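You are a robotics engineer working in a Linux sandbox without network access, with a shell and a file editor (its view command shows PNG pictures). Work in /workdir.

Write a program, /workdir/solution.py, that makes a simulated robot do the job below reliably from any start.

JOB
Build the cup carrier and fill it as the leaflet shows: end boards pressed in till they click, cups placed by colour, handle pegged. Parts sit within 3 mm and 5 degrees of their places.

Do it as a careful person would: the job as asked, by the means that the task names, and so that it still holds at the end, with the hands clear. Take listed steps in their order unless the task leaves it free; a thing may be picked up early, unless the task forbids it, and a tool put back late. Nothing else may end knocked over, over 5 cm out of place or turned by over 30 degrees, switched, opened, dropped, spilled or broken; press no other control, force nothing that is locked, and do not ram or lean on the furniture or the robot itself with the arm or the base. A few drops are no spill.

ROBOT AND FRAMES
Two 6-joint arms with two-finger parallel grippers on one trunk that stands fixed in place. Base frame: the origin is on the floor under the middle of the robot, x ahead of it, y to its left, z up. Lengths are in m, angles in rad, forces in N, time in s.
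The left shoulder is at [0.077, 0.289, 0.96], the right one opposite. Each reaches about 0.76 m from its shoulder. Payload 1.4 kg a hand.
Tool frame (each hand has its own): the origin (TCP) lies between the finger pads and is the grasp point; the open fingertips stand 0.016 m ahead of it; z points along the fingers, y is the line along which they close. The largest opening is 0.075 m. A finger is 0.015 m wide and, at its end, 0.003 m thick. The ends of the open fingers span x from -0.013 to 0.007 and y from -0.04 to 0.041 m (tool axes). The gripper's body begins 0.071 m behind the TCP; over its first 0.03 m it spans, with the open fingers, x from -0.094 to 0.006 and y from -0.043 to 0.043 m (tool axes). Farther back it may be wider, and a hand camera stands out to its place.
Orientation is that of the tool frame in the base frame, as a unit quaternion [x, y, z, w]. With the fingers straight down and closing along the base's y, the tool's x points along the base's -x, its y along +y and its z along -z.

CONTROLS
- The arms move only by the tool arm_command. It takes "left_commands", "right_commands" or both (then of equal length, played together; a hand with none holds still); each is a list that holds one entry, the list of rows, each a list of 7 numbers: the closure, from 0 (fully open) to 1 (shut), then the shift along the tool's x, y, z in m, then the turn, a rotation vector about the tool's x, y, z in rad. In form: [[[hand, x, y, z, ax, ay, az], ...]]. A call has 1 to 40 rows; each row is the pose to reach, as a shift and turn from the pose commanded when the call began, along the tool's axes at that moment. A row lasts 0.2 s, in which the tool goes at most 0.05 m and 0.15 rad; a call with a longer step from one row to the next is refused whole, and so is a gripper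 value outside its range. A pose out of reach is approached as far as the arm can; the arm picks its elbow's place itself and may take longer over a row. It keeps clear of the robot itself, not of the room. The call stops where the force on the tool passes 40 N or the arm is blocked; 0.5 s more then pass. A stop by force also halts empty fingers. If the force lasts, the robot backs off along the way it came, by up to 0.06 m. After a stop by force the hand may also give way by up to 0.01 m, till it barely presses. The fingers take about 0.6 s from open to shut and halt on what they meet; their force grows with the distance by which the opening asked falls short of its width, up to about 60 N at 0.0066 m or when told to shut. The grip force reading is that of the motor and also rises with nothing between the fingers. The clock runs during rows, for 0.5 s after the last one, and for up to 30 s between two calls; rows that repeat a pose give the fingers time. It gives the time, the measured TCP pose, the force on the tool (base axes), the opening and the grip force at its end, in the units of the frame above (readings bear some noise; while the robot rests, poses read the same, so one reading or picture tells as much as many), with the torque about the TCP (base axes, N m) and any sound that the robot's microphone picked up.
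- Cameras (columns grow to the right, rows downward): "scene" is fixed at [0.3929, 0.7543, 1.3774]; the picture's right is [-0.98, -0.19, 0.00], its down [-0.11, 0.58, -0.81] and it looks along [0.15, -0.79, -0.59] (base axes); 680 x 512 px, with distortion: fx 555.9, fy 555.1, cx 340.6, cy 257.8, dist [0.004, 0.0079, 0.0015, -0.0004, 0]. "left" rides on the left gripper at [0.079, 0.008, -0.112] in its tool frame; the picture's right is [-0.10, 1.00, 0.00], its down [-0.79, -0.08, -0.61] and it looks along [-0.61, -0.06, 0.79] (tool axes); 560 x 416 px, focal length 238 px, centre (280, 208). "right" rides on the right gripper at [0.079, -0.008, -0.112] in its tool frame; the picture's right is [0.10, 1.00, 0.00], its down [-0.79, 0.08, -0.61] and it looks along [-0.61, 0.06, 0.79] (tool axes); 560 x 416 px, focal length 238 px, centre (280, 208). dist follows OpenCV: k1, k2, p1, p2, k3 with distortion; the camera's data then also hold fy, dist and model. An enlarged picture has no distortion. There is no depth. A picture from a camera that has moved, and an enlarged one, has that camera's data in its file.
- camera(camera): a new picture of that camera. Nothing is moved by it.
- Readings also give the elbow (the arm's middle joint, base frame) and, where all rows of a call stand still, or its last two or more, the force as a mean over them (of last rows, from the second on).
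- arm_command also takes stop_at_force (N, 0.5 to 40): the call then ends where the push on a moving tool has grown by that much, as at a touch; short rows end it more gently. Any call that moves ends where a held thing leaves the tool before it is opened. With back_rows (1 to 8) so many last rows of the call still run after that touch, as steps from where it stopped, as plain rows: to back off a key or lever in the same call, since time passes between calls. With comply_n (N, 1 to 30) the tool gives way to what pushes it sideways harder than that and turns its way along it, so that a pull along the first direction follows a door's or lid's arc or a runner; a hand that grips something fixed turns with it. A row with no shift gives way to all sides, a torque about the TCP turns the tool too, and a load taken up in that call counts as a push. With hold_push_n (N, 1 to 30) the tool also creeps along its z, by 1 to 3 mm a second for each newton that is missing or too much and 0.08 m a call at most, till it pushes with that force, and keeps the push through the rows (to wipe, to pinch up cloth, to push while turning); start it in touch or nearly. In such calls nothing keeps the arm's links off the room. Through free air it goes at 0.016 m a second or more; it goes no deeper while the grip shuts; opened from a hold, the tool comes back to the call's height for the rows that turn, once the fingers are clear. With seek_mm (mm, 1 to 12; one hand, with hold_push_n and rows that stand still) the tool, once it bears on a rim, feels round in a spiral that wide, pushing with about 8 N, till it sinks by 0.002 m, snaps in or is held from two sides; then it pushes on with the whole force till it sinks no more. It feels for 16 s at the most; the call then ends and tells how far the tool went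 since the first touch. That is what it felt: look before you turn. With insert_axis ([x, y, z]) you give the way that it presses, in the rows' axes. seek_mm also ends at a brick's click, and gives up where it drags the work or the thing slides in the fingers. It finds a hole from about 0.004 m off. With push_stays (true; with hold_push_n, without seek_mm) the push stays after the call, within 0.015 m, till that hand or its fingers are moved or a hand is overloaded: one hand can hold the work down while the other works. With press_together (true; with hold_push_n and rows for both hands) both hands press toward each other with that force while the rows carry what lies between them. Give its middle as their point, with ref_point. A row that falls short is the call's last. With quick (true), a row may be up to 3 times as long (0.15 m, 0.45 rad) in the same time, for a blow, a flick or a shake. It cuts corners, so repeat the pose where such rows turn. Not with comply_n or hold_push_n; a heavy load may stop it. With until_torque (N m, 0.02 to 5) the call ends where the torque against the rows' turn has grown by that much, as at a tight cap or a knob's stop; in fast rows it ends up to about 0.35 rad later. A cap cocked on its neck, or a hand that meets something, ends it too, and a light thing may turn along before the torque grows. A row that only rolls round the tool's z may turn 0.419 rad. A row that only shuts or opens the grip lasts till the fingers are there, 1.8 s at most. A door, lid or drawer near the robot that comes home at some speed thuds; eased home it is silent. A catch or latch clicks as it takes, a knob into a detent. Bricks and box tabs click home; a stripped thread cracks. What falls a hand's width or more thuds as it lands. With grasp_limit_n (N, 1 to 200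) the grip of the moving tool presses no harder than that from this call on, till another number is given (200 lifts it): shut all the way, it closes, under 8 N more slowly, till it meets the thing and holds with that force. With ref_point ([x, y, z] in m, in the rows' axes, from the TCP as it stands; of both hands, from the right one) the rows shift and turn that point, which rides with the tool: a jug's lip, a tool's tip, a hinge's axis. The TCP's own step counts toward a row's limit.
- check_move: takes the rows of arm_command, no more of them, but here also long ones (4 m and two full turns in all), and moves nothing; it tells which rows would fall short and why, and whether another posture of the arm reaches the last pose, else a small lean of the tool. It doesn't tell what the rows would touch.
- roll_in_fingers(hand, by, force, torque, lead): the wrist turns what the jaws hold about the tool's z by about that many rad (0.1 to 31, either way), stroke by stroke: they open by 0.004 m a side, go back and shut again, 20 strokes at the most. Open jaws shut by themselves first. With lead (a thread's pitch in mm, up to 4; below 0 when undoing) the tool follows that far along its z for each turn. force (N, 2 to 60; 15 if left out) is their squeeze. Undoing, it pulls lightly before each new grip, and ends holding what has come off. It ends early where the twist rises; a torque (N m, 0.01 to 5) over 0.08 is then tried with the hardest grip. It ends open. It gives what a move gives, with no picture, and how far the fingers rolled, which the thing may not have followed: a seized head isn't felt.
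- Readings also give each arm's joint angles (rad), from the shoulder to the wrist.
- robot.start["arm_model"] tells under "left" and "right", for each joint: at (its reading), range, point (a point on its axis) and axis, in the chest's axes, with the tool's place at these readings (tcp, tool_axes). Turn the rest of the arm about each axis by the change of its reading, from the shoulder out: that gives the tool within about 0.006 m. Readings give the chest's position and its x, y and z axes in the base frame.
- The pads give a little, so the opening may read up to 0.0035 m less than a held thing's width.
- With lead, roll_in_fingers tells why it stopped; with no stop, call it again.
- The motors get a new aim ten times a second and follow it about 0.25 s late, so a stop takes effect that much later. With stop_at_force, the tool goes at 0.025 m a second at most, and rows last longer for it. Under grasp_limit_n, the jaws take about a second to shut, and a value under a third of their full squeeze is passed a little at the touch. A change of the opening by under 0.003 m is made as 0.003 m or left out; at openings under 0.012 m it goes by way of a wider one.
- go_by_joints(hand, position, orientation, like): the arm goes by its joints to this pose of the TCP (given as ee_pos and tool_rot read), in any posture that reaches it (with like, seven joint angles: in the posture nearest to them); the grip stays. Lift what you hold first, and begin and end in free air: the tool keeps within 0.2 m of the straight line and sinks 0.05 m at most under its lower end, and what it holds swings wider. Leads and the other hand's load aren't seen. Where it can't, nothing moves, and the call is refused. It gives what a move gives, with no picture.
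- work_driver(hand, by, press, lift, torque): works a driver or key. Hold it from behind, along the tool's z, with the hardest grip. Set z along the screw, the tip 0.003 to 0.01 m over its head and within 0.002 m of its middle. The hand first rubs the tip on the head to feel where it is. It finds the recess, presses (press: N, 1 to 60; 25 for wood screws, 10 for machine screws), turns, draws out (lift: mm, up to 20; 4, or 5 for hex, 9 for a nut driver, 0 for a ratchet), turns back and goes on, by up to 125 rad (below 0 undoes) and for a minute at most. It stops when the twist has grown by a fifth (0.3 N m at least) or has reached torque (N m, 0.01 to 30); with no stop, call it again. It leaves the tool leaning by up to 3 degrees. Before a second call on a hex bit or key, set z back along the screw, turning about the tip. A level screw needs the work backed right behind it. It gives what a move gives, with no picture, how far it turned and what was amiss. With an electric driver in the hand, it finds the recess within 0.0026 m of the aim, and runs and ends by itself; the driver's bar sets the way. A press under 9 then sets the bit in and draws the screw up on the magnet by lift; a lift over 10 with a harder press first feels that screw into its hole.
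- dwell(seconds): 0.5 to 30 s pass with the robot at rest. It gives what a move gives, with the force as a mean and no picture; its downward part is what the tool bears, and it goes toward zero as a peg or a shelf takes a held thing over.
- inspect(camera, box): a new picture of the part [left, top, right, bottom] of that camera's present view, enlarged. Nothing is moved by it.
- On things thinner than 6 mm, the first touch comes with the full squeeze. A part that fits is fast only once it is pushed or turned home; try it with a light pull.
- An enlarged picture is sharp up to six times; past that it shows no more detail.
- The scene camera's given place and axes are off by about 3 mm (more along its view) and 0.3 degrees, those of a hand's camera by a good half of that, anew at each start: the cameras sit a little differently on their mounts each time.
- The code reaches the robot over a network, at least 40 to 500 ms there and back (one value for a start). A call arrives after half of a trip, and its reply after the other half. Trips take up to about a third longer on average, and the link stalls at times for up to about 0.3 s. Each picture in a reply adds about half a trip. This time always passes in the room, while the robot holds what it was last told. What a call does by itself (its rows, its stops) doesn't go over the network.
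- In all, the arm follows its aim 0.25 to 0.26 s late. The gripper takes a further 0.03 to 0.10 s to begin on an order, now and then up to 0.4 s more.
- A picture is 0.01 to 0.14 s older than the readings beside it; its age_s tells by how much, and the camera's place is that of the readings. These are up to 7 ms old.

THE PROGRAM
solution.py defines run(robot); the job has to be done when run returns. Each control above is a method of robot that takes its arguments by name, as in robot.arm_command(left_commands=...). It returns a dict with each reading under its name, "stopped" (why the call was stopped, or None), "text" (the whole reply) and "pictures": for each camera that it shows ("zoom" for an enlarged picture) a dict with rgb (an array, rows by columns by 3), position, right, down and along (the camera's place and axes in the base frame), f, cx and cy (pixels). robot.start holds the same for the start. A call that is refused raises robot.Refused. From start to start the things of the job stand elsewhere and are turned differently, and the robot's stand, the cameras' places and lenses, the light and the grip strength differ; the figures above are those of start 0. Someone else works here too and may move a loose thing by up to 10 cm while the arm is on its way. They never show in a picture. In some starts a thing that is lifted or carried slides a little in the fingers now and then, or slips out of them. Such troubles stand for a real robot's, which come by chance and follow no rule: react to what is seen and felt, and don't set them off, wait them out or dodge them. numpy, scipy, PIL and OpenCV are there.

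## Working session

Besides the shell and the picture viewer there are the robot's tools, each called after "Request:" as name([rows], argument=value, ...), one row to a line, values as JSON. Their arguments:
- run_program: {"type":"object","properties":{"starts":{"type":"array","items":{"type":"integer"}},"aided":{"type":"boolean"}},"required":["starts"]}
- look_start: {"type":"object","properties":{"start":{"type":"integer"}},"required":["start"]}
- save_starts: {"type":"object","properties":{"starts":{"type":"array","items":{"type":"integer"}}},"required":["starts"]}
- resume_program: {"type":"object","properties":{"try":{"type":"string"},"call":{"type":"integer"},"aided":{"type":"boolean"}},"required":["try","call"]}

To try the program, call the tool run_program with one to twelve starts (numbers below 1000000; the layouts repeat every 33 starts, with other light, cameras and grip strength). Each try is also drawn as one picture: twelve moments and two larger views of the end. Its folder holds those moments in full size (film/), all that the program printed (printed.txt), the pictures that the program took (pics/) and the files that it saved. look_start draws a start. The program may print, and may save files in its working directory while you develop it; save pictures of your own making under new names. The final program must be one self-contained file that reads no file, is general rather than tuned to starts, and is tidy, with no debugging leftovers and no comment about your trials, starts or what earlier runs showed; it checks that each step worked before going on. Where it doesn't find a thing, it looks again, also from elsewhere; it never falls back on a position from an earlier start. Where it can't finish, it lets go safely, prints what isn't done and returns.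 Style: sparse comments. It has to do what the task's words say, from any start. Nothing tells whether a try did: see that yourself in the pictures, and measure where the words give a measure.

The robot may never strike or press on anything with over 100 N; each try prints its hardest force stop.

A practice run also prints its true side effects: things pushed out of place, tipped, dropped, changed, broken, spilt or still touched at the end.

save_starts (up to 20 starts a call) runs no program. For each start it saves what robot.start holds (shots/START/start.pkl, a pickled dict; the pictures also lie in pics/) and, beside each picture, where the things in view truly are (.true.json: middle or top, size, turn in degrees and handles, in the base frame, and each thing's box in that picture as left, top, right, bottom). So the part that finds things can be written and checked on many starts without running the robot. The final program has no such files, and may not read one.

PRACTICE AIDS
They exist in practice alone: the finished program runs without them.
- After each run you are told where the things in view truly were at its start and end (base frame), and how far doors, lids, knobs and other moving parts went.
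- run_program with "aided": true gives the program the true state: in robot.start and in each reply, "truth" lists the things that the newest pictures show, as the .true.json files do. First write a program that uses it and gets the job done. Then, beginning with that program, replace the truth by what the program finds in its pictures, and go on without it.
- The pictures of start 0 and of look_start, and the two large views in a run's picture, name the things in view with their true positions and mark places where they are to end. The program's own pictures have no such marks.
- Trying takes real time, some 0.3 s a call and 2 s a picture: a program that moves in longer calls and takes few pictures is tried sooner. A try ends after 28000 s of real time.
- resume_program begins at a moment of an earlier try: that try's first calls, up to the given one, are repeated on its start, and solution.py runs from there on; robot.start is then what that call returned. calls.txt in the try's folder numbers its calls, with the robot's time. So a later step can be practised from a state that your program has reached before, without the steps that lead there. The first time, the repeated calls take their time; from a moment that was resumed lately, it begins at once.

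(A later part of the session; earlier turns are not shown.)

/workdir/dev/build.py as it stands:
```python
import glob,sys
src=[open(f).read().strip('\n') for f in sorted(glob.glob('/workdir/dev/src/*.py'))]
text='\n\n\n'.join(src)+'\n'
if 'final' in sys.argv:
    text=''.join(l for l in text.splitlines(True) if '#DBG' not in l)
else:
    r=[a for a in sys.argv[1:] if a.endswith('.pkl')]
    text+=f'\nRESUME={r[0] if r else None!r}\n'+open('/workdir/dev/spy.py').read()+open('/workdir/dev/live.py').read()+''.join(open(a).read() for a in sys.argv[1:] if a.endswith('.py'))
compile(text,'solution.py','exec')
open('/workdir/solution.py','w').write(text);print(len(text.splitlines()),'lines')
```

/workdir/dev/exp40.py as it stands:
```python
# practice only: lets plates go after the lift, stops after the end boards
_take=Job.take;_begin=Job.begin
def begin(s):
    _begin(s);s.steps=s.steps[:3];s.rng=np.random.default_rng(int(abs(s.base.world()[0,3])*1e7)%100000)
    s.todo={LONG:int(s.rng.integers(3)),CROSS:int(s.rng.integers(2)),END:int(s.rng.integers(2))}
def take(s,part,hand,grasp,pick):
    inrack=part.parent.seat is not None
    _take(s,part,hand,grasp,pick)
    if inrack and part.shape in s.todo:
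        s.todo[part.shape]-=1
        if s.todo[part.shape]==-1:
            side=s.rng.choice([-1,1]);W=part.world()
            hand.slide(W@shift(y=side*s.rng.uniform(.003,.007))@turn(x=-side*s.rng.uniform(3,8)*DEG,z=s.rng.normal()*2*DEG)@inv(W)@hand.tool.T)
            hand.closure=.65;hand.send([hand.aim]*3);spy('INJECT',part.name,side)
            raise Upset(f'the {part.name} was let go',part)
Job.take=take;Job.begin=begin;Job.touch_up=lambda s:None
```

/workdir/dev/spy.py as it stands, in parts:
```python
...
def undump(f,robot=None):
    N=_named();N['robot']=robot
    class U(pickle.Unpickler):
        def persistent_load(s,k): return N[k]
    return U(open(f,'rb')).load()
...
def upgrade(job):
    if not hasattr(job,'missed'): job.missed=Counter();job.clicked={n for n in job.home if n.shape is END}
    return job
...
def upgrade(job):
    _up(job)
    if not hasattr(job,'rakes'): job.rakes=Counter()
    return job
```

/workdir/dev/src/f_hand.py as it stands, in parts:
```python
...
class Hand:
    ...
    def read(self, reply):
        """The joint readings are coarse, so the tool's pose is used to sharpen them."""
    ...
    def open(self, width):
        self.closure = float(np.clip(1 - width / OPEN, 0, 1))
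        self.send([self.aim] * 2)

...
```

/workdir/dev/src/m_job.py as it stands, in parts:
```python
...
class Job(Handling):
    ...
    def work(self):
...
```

Request:
run_program(starts=[66,67,68,69,70,71,72,73,74,75,76,78])

```text
start 66: the program ran to its end; ended at 1361 s after 681 calls; force stops 0; side effects: none; picture: runs/033_start66/film.png
truly, at the start (base frame, m): carrier base middle [0.545, 0.001, 0.737], turned 2.0 degrees; long slat middle [0.549, 0.226, 0.761], turned 28.0 degrees; long slat middle [0.565, 0.194, 0.761], turned 28.0 degrees; long slat middle [0.582, 0.162, 0.761], turned 28.0 degrees; cross slat middle [0.515, 0.29, 0.757], turned -62.0 degrees; cross slat middle [0.532, 0.258, 0.757], turned -62.0 degrees; tall tea cup middle [0.396, -0.245, 0.766], turned -97.0 degrees; tall tea cup middle [0.543, -0.332, 0.766], turned 21.0 degrees; tall tea cup middle [0.428, -0.321, 0.766], turned 84.0 degrees; tall tea cup middle [0.518, -0.185, 0.766], turned -84.0 degrees; tall tea cup middle [0.609, -0.191, 0.766], turned -4.0 degrees; tall tea cup middle [0.589, -0.418, 0.766], turned -80.0 degrees; handle bar middle [0.653, -0.356, 0.738], turned -84.0 degrees; handle peg middle [0.379, -0.417, 0.737], turned 164.0 degrees; handle peg middle [0.496, -0.498, 0.737], turned -126.0 degrees; end board middle [0.482, 0.354, 0.805], turned -62.0 degrees
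truly, at the end (base frame, m): carrier base middle [0.415, 0.001, 0.737], turned -87.0 degrees; long slat middle [0.477, 0.004, 0.761], turned -88.0 degrees; long slat middle [0.353, -0.002, 0.761], turned -88.0 degrees; long slat middle [0.415, 0.001, 0.761], turned -88.0 degrees; cross slat middle [0.416, -0.03, 0.765], turned -87.0 degrees; cross slat middle [0.413, 0.032, 0.765], turned -87.0 degrees; tall tea cup middle [0.396, -0.245, 0.766], turned -97.0 degrees; tall tea cup middle [0.543, -0.332, 0.766], turned 21.0 degrees; tall tea cup middle [0.428, -0.321, 0.766], turned 84.0 degrees; tall tea cup middle [0.518, -0.185, 0.766], turned -84.0 degrees; tall tea cup middle [0.609, -0.191, 0.766], turned -4.0 degrees; tall tea cup middle [0.589, -0.418, 0.766], turned -80.0 degrees; handle bar middle [0.639, -0.358, 0.738], turned -78.0 degrees; handle peg middle [0.379, -0.417, 0.737], turned 164.0 degrees; end board middle [0.429, 0.095, 0.826], turned 92.0 degrees; end board middle [0.419, -0.092, 0.806], turned -87.0 degrees
the long slat was let go
the long slat slid in the fingers
the cross slat was let go
the end board was let go
the end board does not go in
not clicked in: end board

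start 67: the program ran to its end; ended at 989 s after 509 calls; force stops 0; side effects: none; picture: runs/033_start67/film.png
truly, at the start (base frame, m): carrier base middle [0.449, -0.005, 0.737], turned 9.0 degrees; long slat middle [0.536, 0.221, 0.761], turned -21.0 degrees; long slat middle [0.523, 0.188, 0.761], turned -21.0 degrees; long slat middle [0.51, 0.154, 0.761], turned -21.0 degrees; cross slat middle [0.562, 0.289, 0.757], turned -111.0 degrees; cross slat middle [0.549, 0.255, 0.757], turned -111.0 degrees; tall tea cup middle [0.388, -0.175, 0.766], turned 101.0 degrees; tall tea cup middle [0.407, -0.3, 0.766], turned -160.0 degrees; tall tea cup middle [0.363, -0.426, 0.766], turned 133.0 degrees; tall tea cup middle [0.469, -0.153, 0.766], turned -124.0 degrees; tall tea cup middle [0.581, -0.162, 0.766], turned -103.0 degrees; tall tea cup middle [0.524, -0.273, 0.766], turned -42.0 degrees; handle bar middle [0.631, -0.345, 0.738], turned -85.0 degrees; handle peg middle [0.405, -0.5, 0.737], turned 46.0 degrees; handle peg middle [0.457, -0.372, 0.737], turned 55.0 degrees; end board middle [0.588, 0.356, 0.805], turned -111.0 degrees
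truly, at the end (base frame, m): carrier base middle [0.42, 0.022, 0.737], turned -92.0 degrees; long slat middle [0.42, 0.022, 0.761], turned -92.0 degrees; long slat middle [0.358, 0.024, 0.761], turned -92.0 degrees; long slat middle [0.482, 0.02, 0.761], turned -92.0 degrees; cross slat middle [0.419, -0.009, 0.765], turned 88.0 degrees; cross slat middle [0.421, 0.053, 0.765], turned -92.0 degrees; tall tea cup middle [0.388, -0.175, 0.766], turned 101.0 degrees; tall tea cup middle [0.407, -0.3, 0.766], turned -160.0 degrees; tall tea cup middle [0.363, -0.426, 0.766], turned 133.0 degrees; tall tea cup middle [0.469, -0.153, 0.766], turned -124.0 degrees; tall tea cup middle [0.581, -0.162, 0.766], turned -103.0 degrees; tall tea cup middle [0.524, -0.273, 0.766], turned -42.0 degrees; handle bar middle [0.592, -0.343, 0.738], turned -93.0 degrees; handle peg middle [0.405, -0.5, 0.737], turned 46.0 degrees; handle peg middle [0.457, -0.372, 0.737], turned 55.0 degrees; end board middle [0.417, -0.071, 0.806], turned -92.0 degrees
the long slat was let go
the cross slat was let go
the end board was let go
the end board slid in the fingers
the carrier is built, filled and pegged

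start 68: the program ran to its end; ended at 1002 s after 505 calls; force stops 0; side effects: none; picture: runs/033_start68/film.png
truly, at the start (base frame, m): carrier base middle [0.465, 0.016, 0.737], turned -1.0 degrees; long slat middle [0.45, 0.268, 0.761], turned -32.0 degrees; long slat middle [0.431, 0.238, 0.761], turned -32.0 degrees; long slat middle [0.412, 0.208, 0.761], turned -32.0 degrees; cross slat middle [0.489, 0.329, 0.757], turned -122.0 degrees; cross slat middle [0.47, 0.299, 0.757], turned -122.0 degrees; tall tea cup middle [0.376, -0.133, 0.766], turned 67.0 degrees; tall tea cup middle [0.44, -0.297, 0.766], turned -127.0 degrees; tall tea cup middle [0.304, -0.221, 0.766], turned -29.0 degrees; tall tea cup middle [0.615, -0.135, 0.766], turned 18.0 degrees; tall tea cup middle [0.485, -0.156, 0.766], turned -154.0 degrees; tall tea cup middle [0.524, -0.274, 0.766], turned -10.0 degrees; handle bar middle [0.711, -0.251, 0.738], turned -178.0 degrees; handle peg middle [0.391, -0.443, 0.737], turned -105.0 degrees; handle peg middle [0.543, -0.381, 0.737], turned 47.0 degrees; end board middle [0.528, 0.39, 0.805], turned -122.0 degrees
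truly, at the end (base frame, m): carrier base middle [0.357, 0.055, 0.737], turned -90.0 degrees; long slat middle [0.357, 0.054, 0.761], turned -90.0 degrees; long slat middle [0.295, 0.055, 0.761], turned -90.0 degrees; long slat middle [0.419, 0.054, 0.761], turned -90.0 degrees; cross slat middle [0.357, 0.024, 0.765], turned -90.0 degrees; cross slat middle [0.357, 0.086, 0.765], turned -90.0 degrees; tall tea cup middle [0.376, -0.133, 0.766], turned 67.0 degrees; tall tea cup middle [0.44, -0.297, 0.766], turned -127.0 degrees; tall tea cup middle [0.304, -0.221, 0.766], turned -29.0 degrees; tall tea cup middle [0.615, -0.135, 0.766], turned 18.0 degrees; tall tea cup middle [0.485, -0.156, 0.766], turned -154.0 degrees; tall tea cup middle [0.524, -0.274, 0.766], turned -10.0 degrees; handle bar middle [0.711, -0.251, 0.738], turned -178.0 degrees; handle peg middle [0.391, -0.443, 0.737], turned -105.0 degrees; handle peg middle [0.543, -0.381, 0.737], turned 47.0 degrees; end board middle [0.357, -0.038, 0.806], turned -90.0 degrees
the long slat slipped out of the left hand
the long slat was let go
the cross slat was let go
the end board was let go
the end board slid in the fingers
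the carrier is built, filled and pegged

start 69: the program ran to its end; ended at 1117 s after 560 calls; force stops 0; side effects: none; picture: runs/033_start69/film.png
truly, at the start (base frame, m): carrier base middle [0.516, -0.051, 0.737], turned 10.0 degrees; long slat middle [0.558, 0.167, 0.761], turned 6.0 degrees; long slat middle [0.562, 0.131, 0.761], turned 6.0 degrees; long slat middle [0.566, 0.095, 0.761], turned 6.0 degrees; cross slat middle [0.55, 0.238, 0.757], turned -84.0 degrees; cross slat middle [0.554, 0.202, 0.757], turned -84.0 degrees; tall tea cup middle [0.385, -0.239, 0.766], turned 88.0 degrees; tall tea cup middle [0.484, -0.401, 0.766], turned -164.0 degrees; tall tea cup middle [0.396, -0.409, 0.766], turned -87.0 degrees; tall tea cup middle [0.599, -0.354, 0.766], turned 173.0 degrees; tall tea cup middle [0.395, -0.327, 0.766], turned -160.0 degrees; tall tea cup middle [0.601, -0.498, 0.766], turned 121.0 degrees; handle bar middle [0.697, -0.208, 0.738], turned 98.0 degrees; handle peg middle [0.355, -0.539, 0.761], turned -121.0 degrees; handle peg middle [0.501, -0.474, 0.737], turned 151.0 degrees; end board middle [0.542, 0.31, 0.805], turned -84.0 degrees
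truly, at the end (base frame, m): carrier base middle [0.408, -0.003, 0.737], turned -95.0 degrees; long slat middle [0.47, -0.008, 0.761], turned -95.0 degrees; long slat middle [0.347, 0.001, 0.761], turned -95.0 degrees; long slat middle [0.408, -0.003, 0.761], turned -95.0 degrees; cross slat middle [0.405, -0.034, 0.765], turned -95.0 degrees; cross slat middle [0.41, 0.027, 0.765], turned -95.0 degrees; tall tea cup middle [0.385, -0.239, 0.766], turned 88.0 degrees; tall tea cup middle [0.484, -0.401, 0.766], turned -164.0 degrees; tall tea cup middle [0.396, -0.409, 0.766], turned -87.0 degrees; tall tea cup middle [0.599, -0.354, 0.766], turned 173.0 degrees; tall tea cup middle [0.395, -0.327, 0.766], turned -160.0 degrees; tall tea cup middle [0.601, -0.498, 0.766], turned 121.0 degrees; handle bar middle [0.639, -0.238, 0.738], turned 130.0 degrees; handle peg middle [0.355, -0.539, 0.761], turned -121.0 degrees; handle peg middle [0.501, -0.474, 0.737], turned 151.0 degrees; end board middle [0.401, -0.096, 0.806], turned -95.0 degrees
the long slat was let go
the long slat slid in the fingers
the cross slat was let go
the end board was let go
the end board slid in the fingers
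the end board slid in the fingers
the carrier is built, filled and pegged

start 70: the program ran to its end; ended at 938 s after 483 calls; force stops 0; side effects: none; picture: runs/033_start70/film.png
truly, at the start (base frame, m): carrier base middle [0.519, -0.022, 0.737], turned -100.0 degrees; long slat middle [0.571, 0.231, 0.761], turned -8.0 degrees; long slat middle [0.566, 0.195, 0.761], turned -8.0 degrees; long slat middle [0.561, 0.16, 0.761], turned -8.0 degrees; cross slat middle [0.581, 0.302, 0.757], turned -98.0 degrees; cross slat middle [0.576, 0.267, 0.757], turned -98.0 degrees; tall tea cup middle [0.377, -0.341, 0.766], turned 107.0 degrees; tall tea cup middle [0.386, -0.225, 0.766], turned 175.0 degrees; tall tea cup middle [0.353, -0.435, 0.766], turned -164.0 degrees; tall tea cup middle [0.561, -0.216, 0.766], turned 10.0 degrees; tall tea cup middle [0.481, -0.212, 0.766], turned 6.0 degrees; tall tea cup middle [0.536, -0.32, 0.766], turned 159.0 degrees; handle bar middle [0.693, -0.349, 0.738], turned -90.0 degrees; handle peg middle [0.44, -0.509, 0.737], turned -133.0 degrees; handle peg middle [0.487, -0.434, 0.761], turned -3.0 degrees; end board middle [0.59, 0.374, 0.805], turned -98.0 degrees
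truly, at the end (base frame, m): carrier base middle [0.413, 0.007, 0.737], turned -100.0 degrees; long slat middle [0.351, 0.017, 0.761], turned -100.0 degrees; long slat middle [0.412, 0.007, 0.761], turned -100.0 degrees; long slat middle [0.474, -0.003, 0.761], turned -100.0 degrees; cross slat middle [0.418, 0.038, 0.765], turned -100.0 degrees; cross slat middle [0.407, -0.023, 0.765], turned -100.0 degrees; tall tea cup middle [0.377, -0.341, 0.766], turned 107.0 degrees; tall tea cup middle [0.386, -0.225, 0.766], turned 175.0 degrees; tall tea cup middle [0.353, -0.435, 0.766], turned -164.0 degrees; tall tea cup middle [0.561, -0.216, 0.766], turned 10.0 degrees; tall tea cup middle [0.481, -0.212, 0.766], turned 6.0 degrees; tall tea cup middle [0.536, -0.32, 0.766], turned 159.0 degrees; handle bar middle [0.634, -0.331, 0.738], turned -121.0 degrees; handle peg middle [0.44, -0.509, 0.737], turned -133.0 degrees; handle peg middle [0.487, -0.434, 0.761], turned -3.0 degrees; end board middle [0.397, -0.085, 0.806], turned -100.0 degrees
the long slat was let go
the cross slat was let go
the end board was let go
the carrier is built, filled and pegged

start 71: the program ran to its end; ended at 1226 s after 567 calls; force stops 0; side effects: none; picture: runs/033_start71/film.png
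truly, at the start (base frame, m): carrier base middle [0.543, 0.094, 0.737], turned 87.0 degrees; long slat middle [0.483, 0.329, 0.761], turned 12.0 degrees; long slat middle [0.49, 0.294, 0.761], turned 12.0 degrees; long slat middle [0.498, 0.259, 0.761], turned 12.0 degrees; cross slat middle [0.467, 0.399, 0.757], turned -78.0 degrees; cross slat middle [0.475, 0.364, 0.757], turned -78.0 degrees; tall tea cup middle [0.368, -0.149, 0.766], turned -37.0 degrees; tall tea cup middle [0.448, -0.218, 0.766], turned -3.0 degrees; tall tea cup middle [0.402, -0.329, 0.766], turned 159.0 degrees; tall tea cup middle [0.588, -0.135, 0.766], turned 55.0 degrees; tall tea cup middle [0.504, -0.097, 0.766], turned -128.0 degrees; tall tea cup middle [0.566, -0.231, 0.766], turned 34.0 degrees; handle bar middle [0.478, -0.43, 0.738], turned -177.0 degrees; handle peg middle [0.478, -0.31, 0.761], turned -2.0 degrees; handle peg middle [0.602, -0.355, 0.737], turned 26.0 degrees; end board middle [0.451, 0.47, 0.805], turned -78.0 degrees
truly, at the end (base frame, m): carrier base middle [0.415, 0.045, 0.737], turned 102.0 degrees; long slat middle [0.354, 0.031, 0.761], turned -78.0 degrees; long slat middle [0.415, 0.045, 0.761], turned -78.0 degrees; long slat middle [0.475, 0.058, 0.761], turned 102.0 degrees; cross slat middle [0.421, 0.014, 0.765], turned -78.0 degrees; cross slat middle [0.408, 0.075, 0.765], turned -78.0 degrees; tall tea cup middle [0.368, -0.149, 0.766], turned -37.0 degrees; tall tea cup middle [0.448, -0.218, 0.766], turned -3.0 degrees; tall tea cup middle [0.402, -0.329, 0.766], turned 159.0 degrees; tall tea cup middle [0.588, -0.135, 0.766], turned 55.0 degrees; tall tea cup middle [0.47, -0.142, 0.766], turned -128.0 degrees; tall tea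 cup middle [0.566, -0.231, 0.766], turned 34.0 degrees; handle bar middle [0.478, -0.43, 0.738], turned -177.0 degrees; handle peg middle [0.478, -0.31, 0.761], turned -2.0 degrees; handle peg middle [0.602, -0.355, 0.737], turned 26.0 degrees; end board middle [0.395, 0.135, 0.806], turned 102.0 degrees
the long slat was let go
the cross slat was let go
the end board was let go
the blue cup is not where it was
the end board slid in the fingers
the end board had to be put aside
the carrier is built, filled and pegged

start 72: the program ran to its end; ended at 1026 s after 466 calls; force stops 0; side effects: none; picture: runs/033_start72/film.png
truly, at the start (base frame, m): carrier base middle [0.466, 0.046, 0.737], turned -32.0 degrees; long slat middle [0.397, 0.288, 0.761], turned 9.0 degrees; long slat middle [0.403, 0.253, 0.761], turned 9.0 degrees; long slat middle [0.408, 0.217, 0.761], turned 9.0 degrees; cross slat middle [0.387, 0.359, 0.757], turned -81.0 degrees; cross slat middle [0.392, 0.324, 0.757], turned -81.0 degrees; tall tea cup middle [0.319, -0.123, 0.766], turned -9.0 degrees; tall tea cup middle [0.433, -0.28, 0.766], turned -20.0 degrees; tall tea cup middle [0.346, -0.211, 0.766], turned -30.0 degrees; tall tea cup middle [0.549, -0.213, 0.766], turned -5.0 degrees; tall tea cup middle [0.434, -0.202, 0.766], turned 88.0 degrees; tall tea cup middle [0.56, -0.39, 0.766], turned -103.0 degrees; handle bar middle [0.617, -0.304, 0.738], turned -90.0 degrees; handle peg middle [0.313, -0.337, 0.737], turned 168.0 degrees; handle peg middle [0.487, -0.45, 0.737], turned -55.0 degrees; end board middle [0.376, 0.431, 0.805], turned -81.0 degrees
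truly, at the end (base frame, m): carrier base middle [0.408, 0.013, 0.737], turned -76.0 degrees; long slat middle [0.408, 0.012, 0.761], turned -76.0 degrees; long slat middle [0.347, -0.003, 0.761], turned -76.0 degrees; long slat middle [0.468, 0.027, 0.761], turned -76.0 degrees; cross slat middle [0.415, -0.018, 0.765], turned 104.0 degrees; cross slat middle [0.4, 0.042, 0.765], turned -76.0 degrees; tall tea cup middle [0.319, -0.123, 0.766], turned -9.0 degrees; tall tea cup middle [0.433, -0.28, 0.766], turned -20.0 degrees; tall tea cup middle [0.346, -0.211, 0.766], turned -30.0 degrees; tall tea cup middle [0.549, -0.213, 0.766], turned -5.0 degrees; tall tea cup middle [0.434, -0.202, 0.766], turned 88.0 degrees; tall tea cup middle [0.56, -0.39, 0.766], turned -103.0 degrees; handle bar middle [0.617, -0.304, 0.738], turned -90.0 degrees; handle peg middle [0.313, -0.337, 0.737], turned 168.0 degrees; handle peg middle [0.487, -0.45, 0.737], turned -55.0 degrees; end board middle [0.385, 0.103, 0.806], turned 104.0 degrees
the long slat was let go
the cross slat was let go
the end board was let go
the carrier is built, filled and pegged

start 73: the program ran to its end; ended at 1279 s after 605 calls; force stops 0; side effects: none; picture: runs/033_start73/film.png
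truly, at the start (base frame, m): carrier base middle [0.473, -0.019, 0.737], turned 97.0 degrees; long slat middle [0.453, 0.28, 0.761], turned 18.0 degrees; long slat middle [0.464, 0.245, 0.761], turned 18.0 degrees; long slat middle [0.475, 0.211, 0.761], turned 18.0 degrees; cross slat middle [0.431, 0.348, 0.757], turned -72.0 degrees; cross slat middle [0.442, 0.314, 0.757], turned -72.0 degrees; tall tea cup middle [0.333, -0.156, 0.766], turned 19.0 degrees; tall tea cup middle [0.376, -0.232, 0.766], turned 14.0 degrees; tall tea cup middle [0.284, -0.269, 0.766], turned -158.0 degrees; tall tea cup middle [0.537, -0.205, 0.766], turned 12.0 degrees; tall tea cup middle [0.468, -0.21, 0.766], turned -1.0 degrees; tall tea cup middle [0.512, -0.295, 0.766], turned 30.0 degrees; handle bar middle [0.71, -0.327, 0.738], turned -15.0 degrees; handle peg middle [0.392, -0.33, 0.737], turned 163.0 degrees; handle peg middle [0.44, -0.422, 0.761], turned 4.0 degrees; end board middle [0.408, 0.417, 0.805], turned -72.0 degrees
truly, at the end (base frame, m): carrier base middle [0.375, 0.009, 0.737], turned 81.0 degrees; long slat middle [0.313, 0.018, 0.761], turned 81.0 degrees; long slat middle [0.375, 0.009, 0.761], turned -99.0 degrees; long slat middle [0.436, 0.0, 0.761], turned -99.0 degrees; cross slat middle [0.37, -0.022, 0.765], turned -99.0 degrees; cross slat middle [0.379, 0.039, 0.765], turned -99.0 degrees; tall tea cup middle [0.333, -0.156, 0.766], turned 19.0 degrees; tall tea cup middle [0.376, -0.232, 0.766], turned 14.0 degrees; tall tea cup middle [0.284, -0.269, 0.766], turned -158.0 degrees; tall tea cup middle [0.537, -0.205, 0.766], turned 12.0 degrees; tall tea cup middle [0.468, -0.21, 0.766], turned -1.0 degrees; tall tea cup middle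 [0.512, -0.295, 0.766], turned 30.0 degrees; handle bar middle [0.71, -0.327, 0.738], turned -15.0 degrees; handle peg middle [0.392, -0.33, 0.737], turned 163.0 degrees; handle peg middle [0.44, -0.422, 0.761], turned 4.0 degrees; end board middle [0.36, -0.083, 0.806], turned -98.0 degrees
the long slat was let go
the cross slat was let go
the end board was let go
not clicked in: end board

start 74: the program ran to its end; ended at 869 s after 461 calls; force stops 0; side effects: none; picture: runs/033_start74/film.png
truly, at the start (base frame, m): carrier base middle [0.472, 0.02, 0.737], turned -163.0 degrees; long slat middle [0.475, 0.246, 0.761], turned -13.0 degrees; long slat middle [0.467, 0.211, 0.761], turned -13.0 degrees; long slat middle [0.459, 0.176, 0.761], turned -13.0 degrees; cross slat middle [0.49, 0.316, 0.757], turned -103.0 degrees; cross slat middle [0.482, 0.281, 0.757], turned -103.0 degrees; tall tea cup middle [0.314, -0.148, 0.766], turned 70.0 degrees; tall tea cup middle [0.365, -0.255, 0.766], turned -71.0 degrees; tall tea cup middle [0.285, -0.269, 0.766], turned -104.0 degrees; tall tea cup middle [0.554, -0.191, 0.766], turned -88.0 degrees; tall tea cup middle [0.481, -0.21, 0.766], turned 10.0 degrees; tall tea cup middle [0.532, -0.365, 0.766], turned 175.0 degrees; handle bar middle [0.602, -0.292, 0.738], turned -90.0 degrees; handle peg middle [0.306, -0.326, 0.737], turned -102.0 degrees; handle peg middle [0.383, -0.412, 0.761], turned 10.0 degrees; end board middle [0.506, 0.386, 0.805], turned -103.0 degrees
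truly, at the end (base frame, m): carrier base middle [0.392, 0.007, 0.737], turned 107.0 degrees; long slat middle [0.392, 0.007, 0.761], turned -73.0 degrees; long slat middle [0.333, -0.012, 0.761], turned -73.0 degrees; long slat middle [0.451, 0.025, 0.761], turned -73.0 degrees; cross slat middle [0.382, 0.036, 0.765], turned -73.0 degrees; cross slat middle [0.401, -0.023, 0.765], turned 107.0 degrees; tall tea cup middle [0.314, -0.148, 0.766], turned 70.0 degrees; tall tea cup middle [0.365, -0.255, 0.766], turned -71.0 degrees; tall tea cup middle [0.285, -0.269, 0.766], turned -104.0 degrees; tall tea cup middle [0.554, -0.191, 0.766], turned -88.0 degrees; tall tea cup middle [0.481, -0.21, 0.766], turned 10.0 degrees; tall tea cup middle [0.532, -0.365, 0.766], turned 175.0 degrees; handle bar middle [0.602, -0.292, 0.738], turned -90.0 degrees; handle peg middle [0.306, -0.326, 0.737], turned -102.0 degrees; handle peg middle [0.383, -0.412, 0.761], turned 10.0 degrees; end board middle [0.364, 0.096, 0.806], turned 107.0 degrees
the long slat was let go
the cross slat was let go
the end board was let go
the end board slid in the fingers
the carrier is built, filled and pegged

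start 75: the program ran to its end; ended at 1315 s after 557 calls; force stops 0; side effects: none; picture: runs/033_start75/film.png
truly, at the start (base frame, m): carrier base middle [0.416, 0.021, 0.737], turned -11.0 degrees; long slat middle [0.483, 0.302, 0.761], turned 32.0 degrees; long slat middle [0.502, 0.271, 0.761], turned 32.0 degrees; long slat middle [0.521, 0.241, 0.761], turned 32.0 degrees; cross slat middle [0.445, 0.363, 0.757], turned -58.0 degrees; cross slat middle [0.464, 0.332, 0.757], turned -58.0 degrees; tall tea cup middle [0.258, -0.141, 0.766], turned -138.0 degrees; tall tea cup middle [0.358, -0.274, 0.766], turned 27.0 degrees; tall tea cup middle [0.261, -0.338, 0.766], turned 94.0 degrees; tall tea cup middle [0.458, -0.193, 0.766], turned 123.0 degrees; tall tea cup middle [0.352, -0.145, 0.766], turned -12.0 degrees; tall tea cup middle [0.518, -0.305, 0.766], turned -41.0 degrees; handle bar middle [0.388, -0.459, 0.738], turned 2.0 degrees; handle peg middle [0.439, -0.323, 0.737], turned -71.0 degrees; handle peg middle [0.492, -0.419, 0.737], turned -125.0 degrees; end board middle [0.407, 0.424, 0.805], turned -58.0 degrees
truly, at the end (base frame, m): carrier base middle [0.376, 0.035, 0.737], turned -85.0 degrees; long slat middle [0.438, 0.041, 0.761], turned -85.0 degrees; long slat middle [0.314, 0.03, 0.761], turned -85.0 degrees; long slat middle [0.376, 0.036, 0.761], turned -85.0 degrees; cross slat middle [0.373, 0.066, 0.765], turned -85.0 degrees; cross slat middle [0.378, 0.005, 0.765], turned 95.0 degrees; tall tea cup middle [0.258, -0.141, 0.766], turned -138.0 degrees; tall tea cup middle [0.358, -0.274, 0.766], turned 27.0 degrees; tall tea cup middle [0.261, -0.338, 0.766], turned 94.0 degrees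; tall tea cup middle [0.458, -0.193, 0.766], turned 123.0 degrees; tall tea cup middle [0.352, -0.145, 0.766], turned -12.0 degrees; tall tea cup middle [0.518, -0.305, 0.766], turned -41.0 degrees; handle bar middle [0.388, -0.459, 0.738], turned 2.0 degrees; handle peg middle [0.439, -0.323, 0.737], turned -71.0 degrees; handle peg middle [0.492, -0.419, 0.737], turned -125.0 degrees; end board middle [0.384, -0.057, 0.806], turned -85.0 degrees
the long slat was let go
the cross slat was let go
the end board was let go
the end board was missed
the end board was missed
the end board was missed
the end board had to be put aside
the carrier is built, filled and pegged

start 76: the program ran to its end; ended at 1014 s after 491 calls; force stops 0; side effects: none; picture: runs/033_start76/film.png
truly, at the start (base frame, m): carrier base middle [0.466, -0.018, 0.737], turned -79.0 degrees; long slat middle [0.491, 0.27, 0.761], turned -19.0 degrees; long slat middle [0.479, 0.236, 0.761], turned -19.0 degrees; long slat middle [0.467, 0.202, 0.761], turned -19.0 degrees; cross slat middle [0.515, 0.338, 0.757], turned -109.0 degrees; cross slat middle [0.503, 0.304, 0.757], turned -109.0 degrees; tall tea cup middle [0.366, -0.201, 0.766], turned 55.0 degrees; tall tea cup middle [0.465, -0.317, 0.766], turned 10.0 degrees; tall tea cup middle [0.33, -0.318, 0.766], turned 26.0 degrees; tall tea cup middle [0.526, -0.221, 0.766], turned 5.0 degrees; tall tea cup middle [0.455, -0.229, 0.766], turned -2.0 degrees; tall tea cup middle [0.636, -0.21, 0.766], turned 14.0 degrees; handle bar middle [0.577, -0.289, 0.738], turned 90.0 degrees; handle peg middle [0.508, -0.453, 0.737], turned 143.0 degrees; handle peg middle [0.307, -0.429, 0.737], turned 112.0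 degrees; end board middle [0.539, 0.406, 0.805], turned -109.0 degrees
truly, at the end (base frame, m): carrier base middle [0.379, 0.002, 0.737], turned -80.0 degrees; long slat middle [0.44, 0.013, 0.761], turned -80.0 degrees; long slat middle [0.379, 0.002, 0.761], turned -80.0 degrees; long slat middle [0.318, -0.009, 0.761], turned -80.0 degrees; cross slat middle [0.373, 0.032, 0.765], turned -80.0 degrees; cross slat middle [0.384, -0.029, 0.765], turned 100.0 degrees; tall tea cup middle [0.366, -0.201, 0.766], turned 55.0 degrees; tall tea cup middle [0.465, -0.317, 0.766], turned 10.0 degrees; tall tea cup middle [0.33, -0.318, 0.766], turned 26.0 degrees; tall tea cup middle [0.526, -0.221, 0.766], turned 5.0 degrees; tall tea cup middle [0.455, -0.229, 0.766], turned -2.0 degrees; tall tea cup middle [0.636, -0.21, 0.766], turned 14.0 degrees; handle bar middle [0.577, -0.289, 0.738], turned 90.0 degrees; handle peg middle [0.508, -0.453, 0.737], turned 143.0 degrees; handle peg middle [0.307, -0.429, 0.737], turned 112.0 degrees; end board middle [0.395, -0.09, 0.806], turned -80.0 degrees
the long slat was let go
the cross slat was let go
the end board was let go
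the carrier is built, filled and pegged

start 78: the program ran to its end; ended at 1271 s after 559 calls; force stops 0; side effects: none; picture: runs/033_start78/film.png
truly, at the start (base frame, m): carrier base middle [0.421, -0.002, 0.737], turned 97.0 degrees; long slat middle [0.424, 0.287, 0.761], turned 7.0 degrees; long slat middle [0.428, 0.251, 0.761], turned 7.0 degrees; long slat middle [0.432, 0.215, 0.761], turned 7.0 degrees; cross slat middle [0.415, 0.358, 0.757], turned -83.0 degrees; cross slat middle [0.419, 0.323, 0.757], turned -83.0 degrees; tall tea cup middle [0.273, -0.196, 0.766], turned 102.0 degrees; tall tea cup middle [0.376, -0.262, 0.766], turned -148.0 degrees; tall tea cup middle [0.251, -0.276, 0.766], turned 5.0 degrees; tall tea cup middle [0.503, -0.203, 0.766], turned -6.0 degrees; tall tea cup middle [0.392, -0.179, 0.766], turned -83.0 degrees; tall tea cup middle [0.559, -0.311, 0.766], turned -34.0 degrees; handle bar middle [0.561, 0.037, 0.738], turned 84.0 degrees; handle peg middle [0.439, -0.369, 0.737], turned -45.0 degrees; handle peg middle [0.342, -0.395, 0.761], turned 107.0 degrees; end board middle [0.406, 0.43, 0.805], turned -83.0 degrees
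truly, at the end (base frame, m): carrier base middle [0.419, 0.0, 0.737], turned 97.0 degrees; long slat middle [0.357, -0.007, 0.761], turned -83.0 degrees; long slat middle [0.419, 0.0, 0.761], turned -83.0 degrees; long slat middle [0.481, 0.007, 0.761], turned -83.0 degrees; cross slat middle [0.415, 0.031, 0.765], turned -83.0 degrees; cross slat middle [0.422, -0.031, 0.765], turned -83.0 degrees; tall tea cup middle [0.273, -0.196, 0.766], turned 102.0 degrees; tall tea cup middle [0.376, -0.262, 0.766], turned -148.0 degrees; tall tea cup middle [0.251, -0.276, 0.766], turned 5.0 degrees; tall tea cup middle [0.503, -0.203, 0.766], turned -6.0 degrees; tall tea cup middle [0.392, -0.179, 0.766], turned -83.0 degrees; tall tea cup middle [0.559, -0.311, 0.766], turned -34.0 degrees; handle bar middle [0.561, 0.037, 0.738], turned 84.0 degrees; handle peg middle [0.439, -0.369, 0.737], turned -45.0 degrees; handle peg middle [0.342, -0.395, 0.761], turned 107.0 degrees; end board middle [0.409, 0.092, 0.806], turned 97.0 degrees
the long slat was let go
the cross slat was let go
the end board was let go
the end board slid in the fingers
the end board was missed
the end board had to be put aside
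the end board is not where it was
the end board was missed
the right hand was held up on its way
the end board was missed
giving up: the end board is held amiss, time and again
not put in: end board
```

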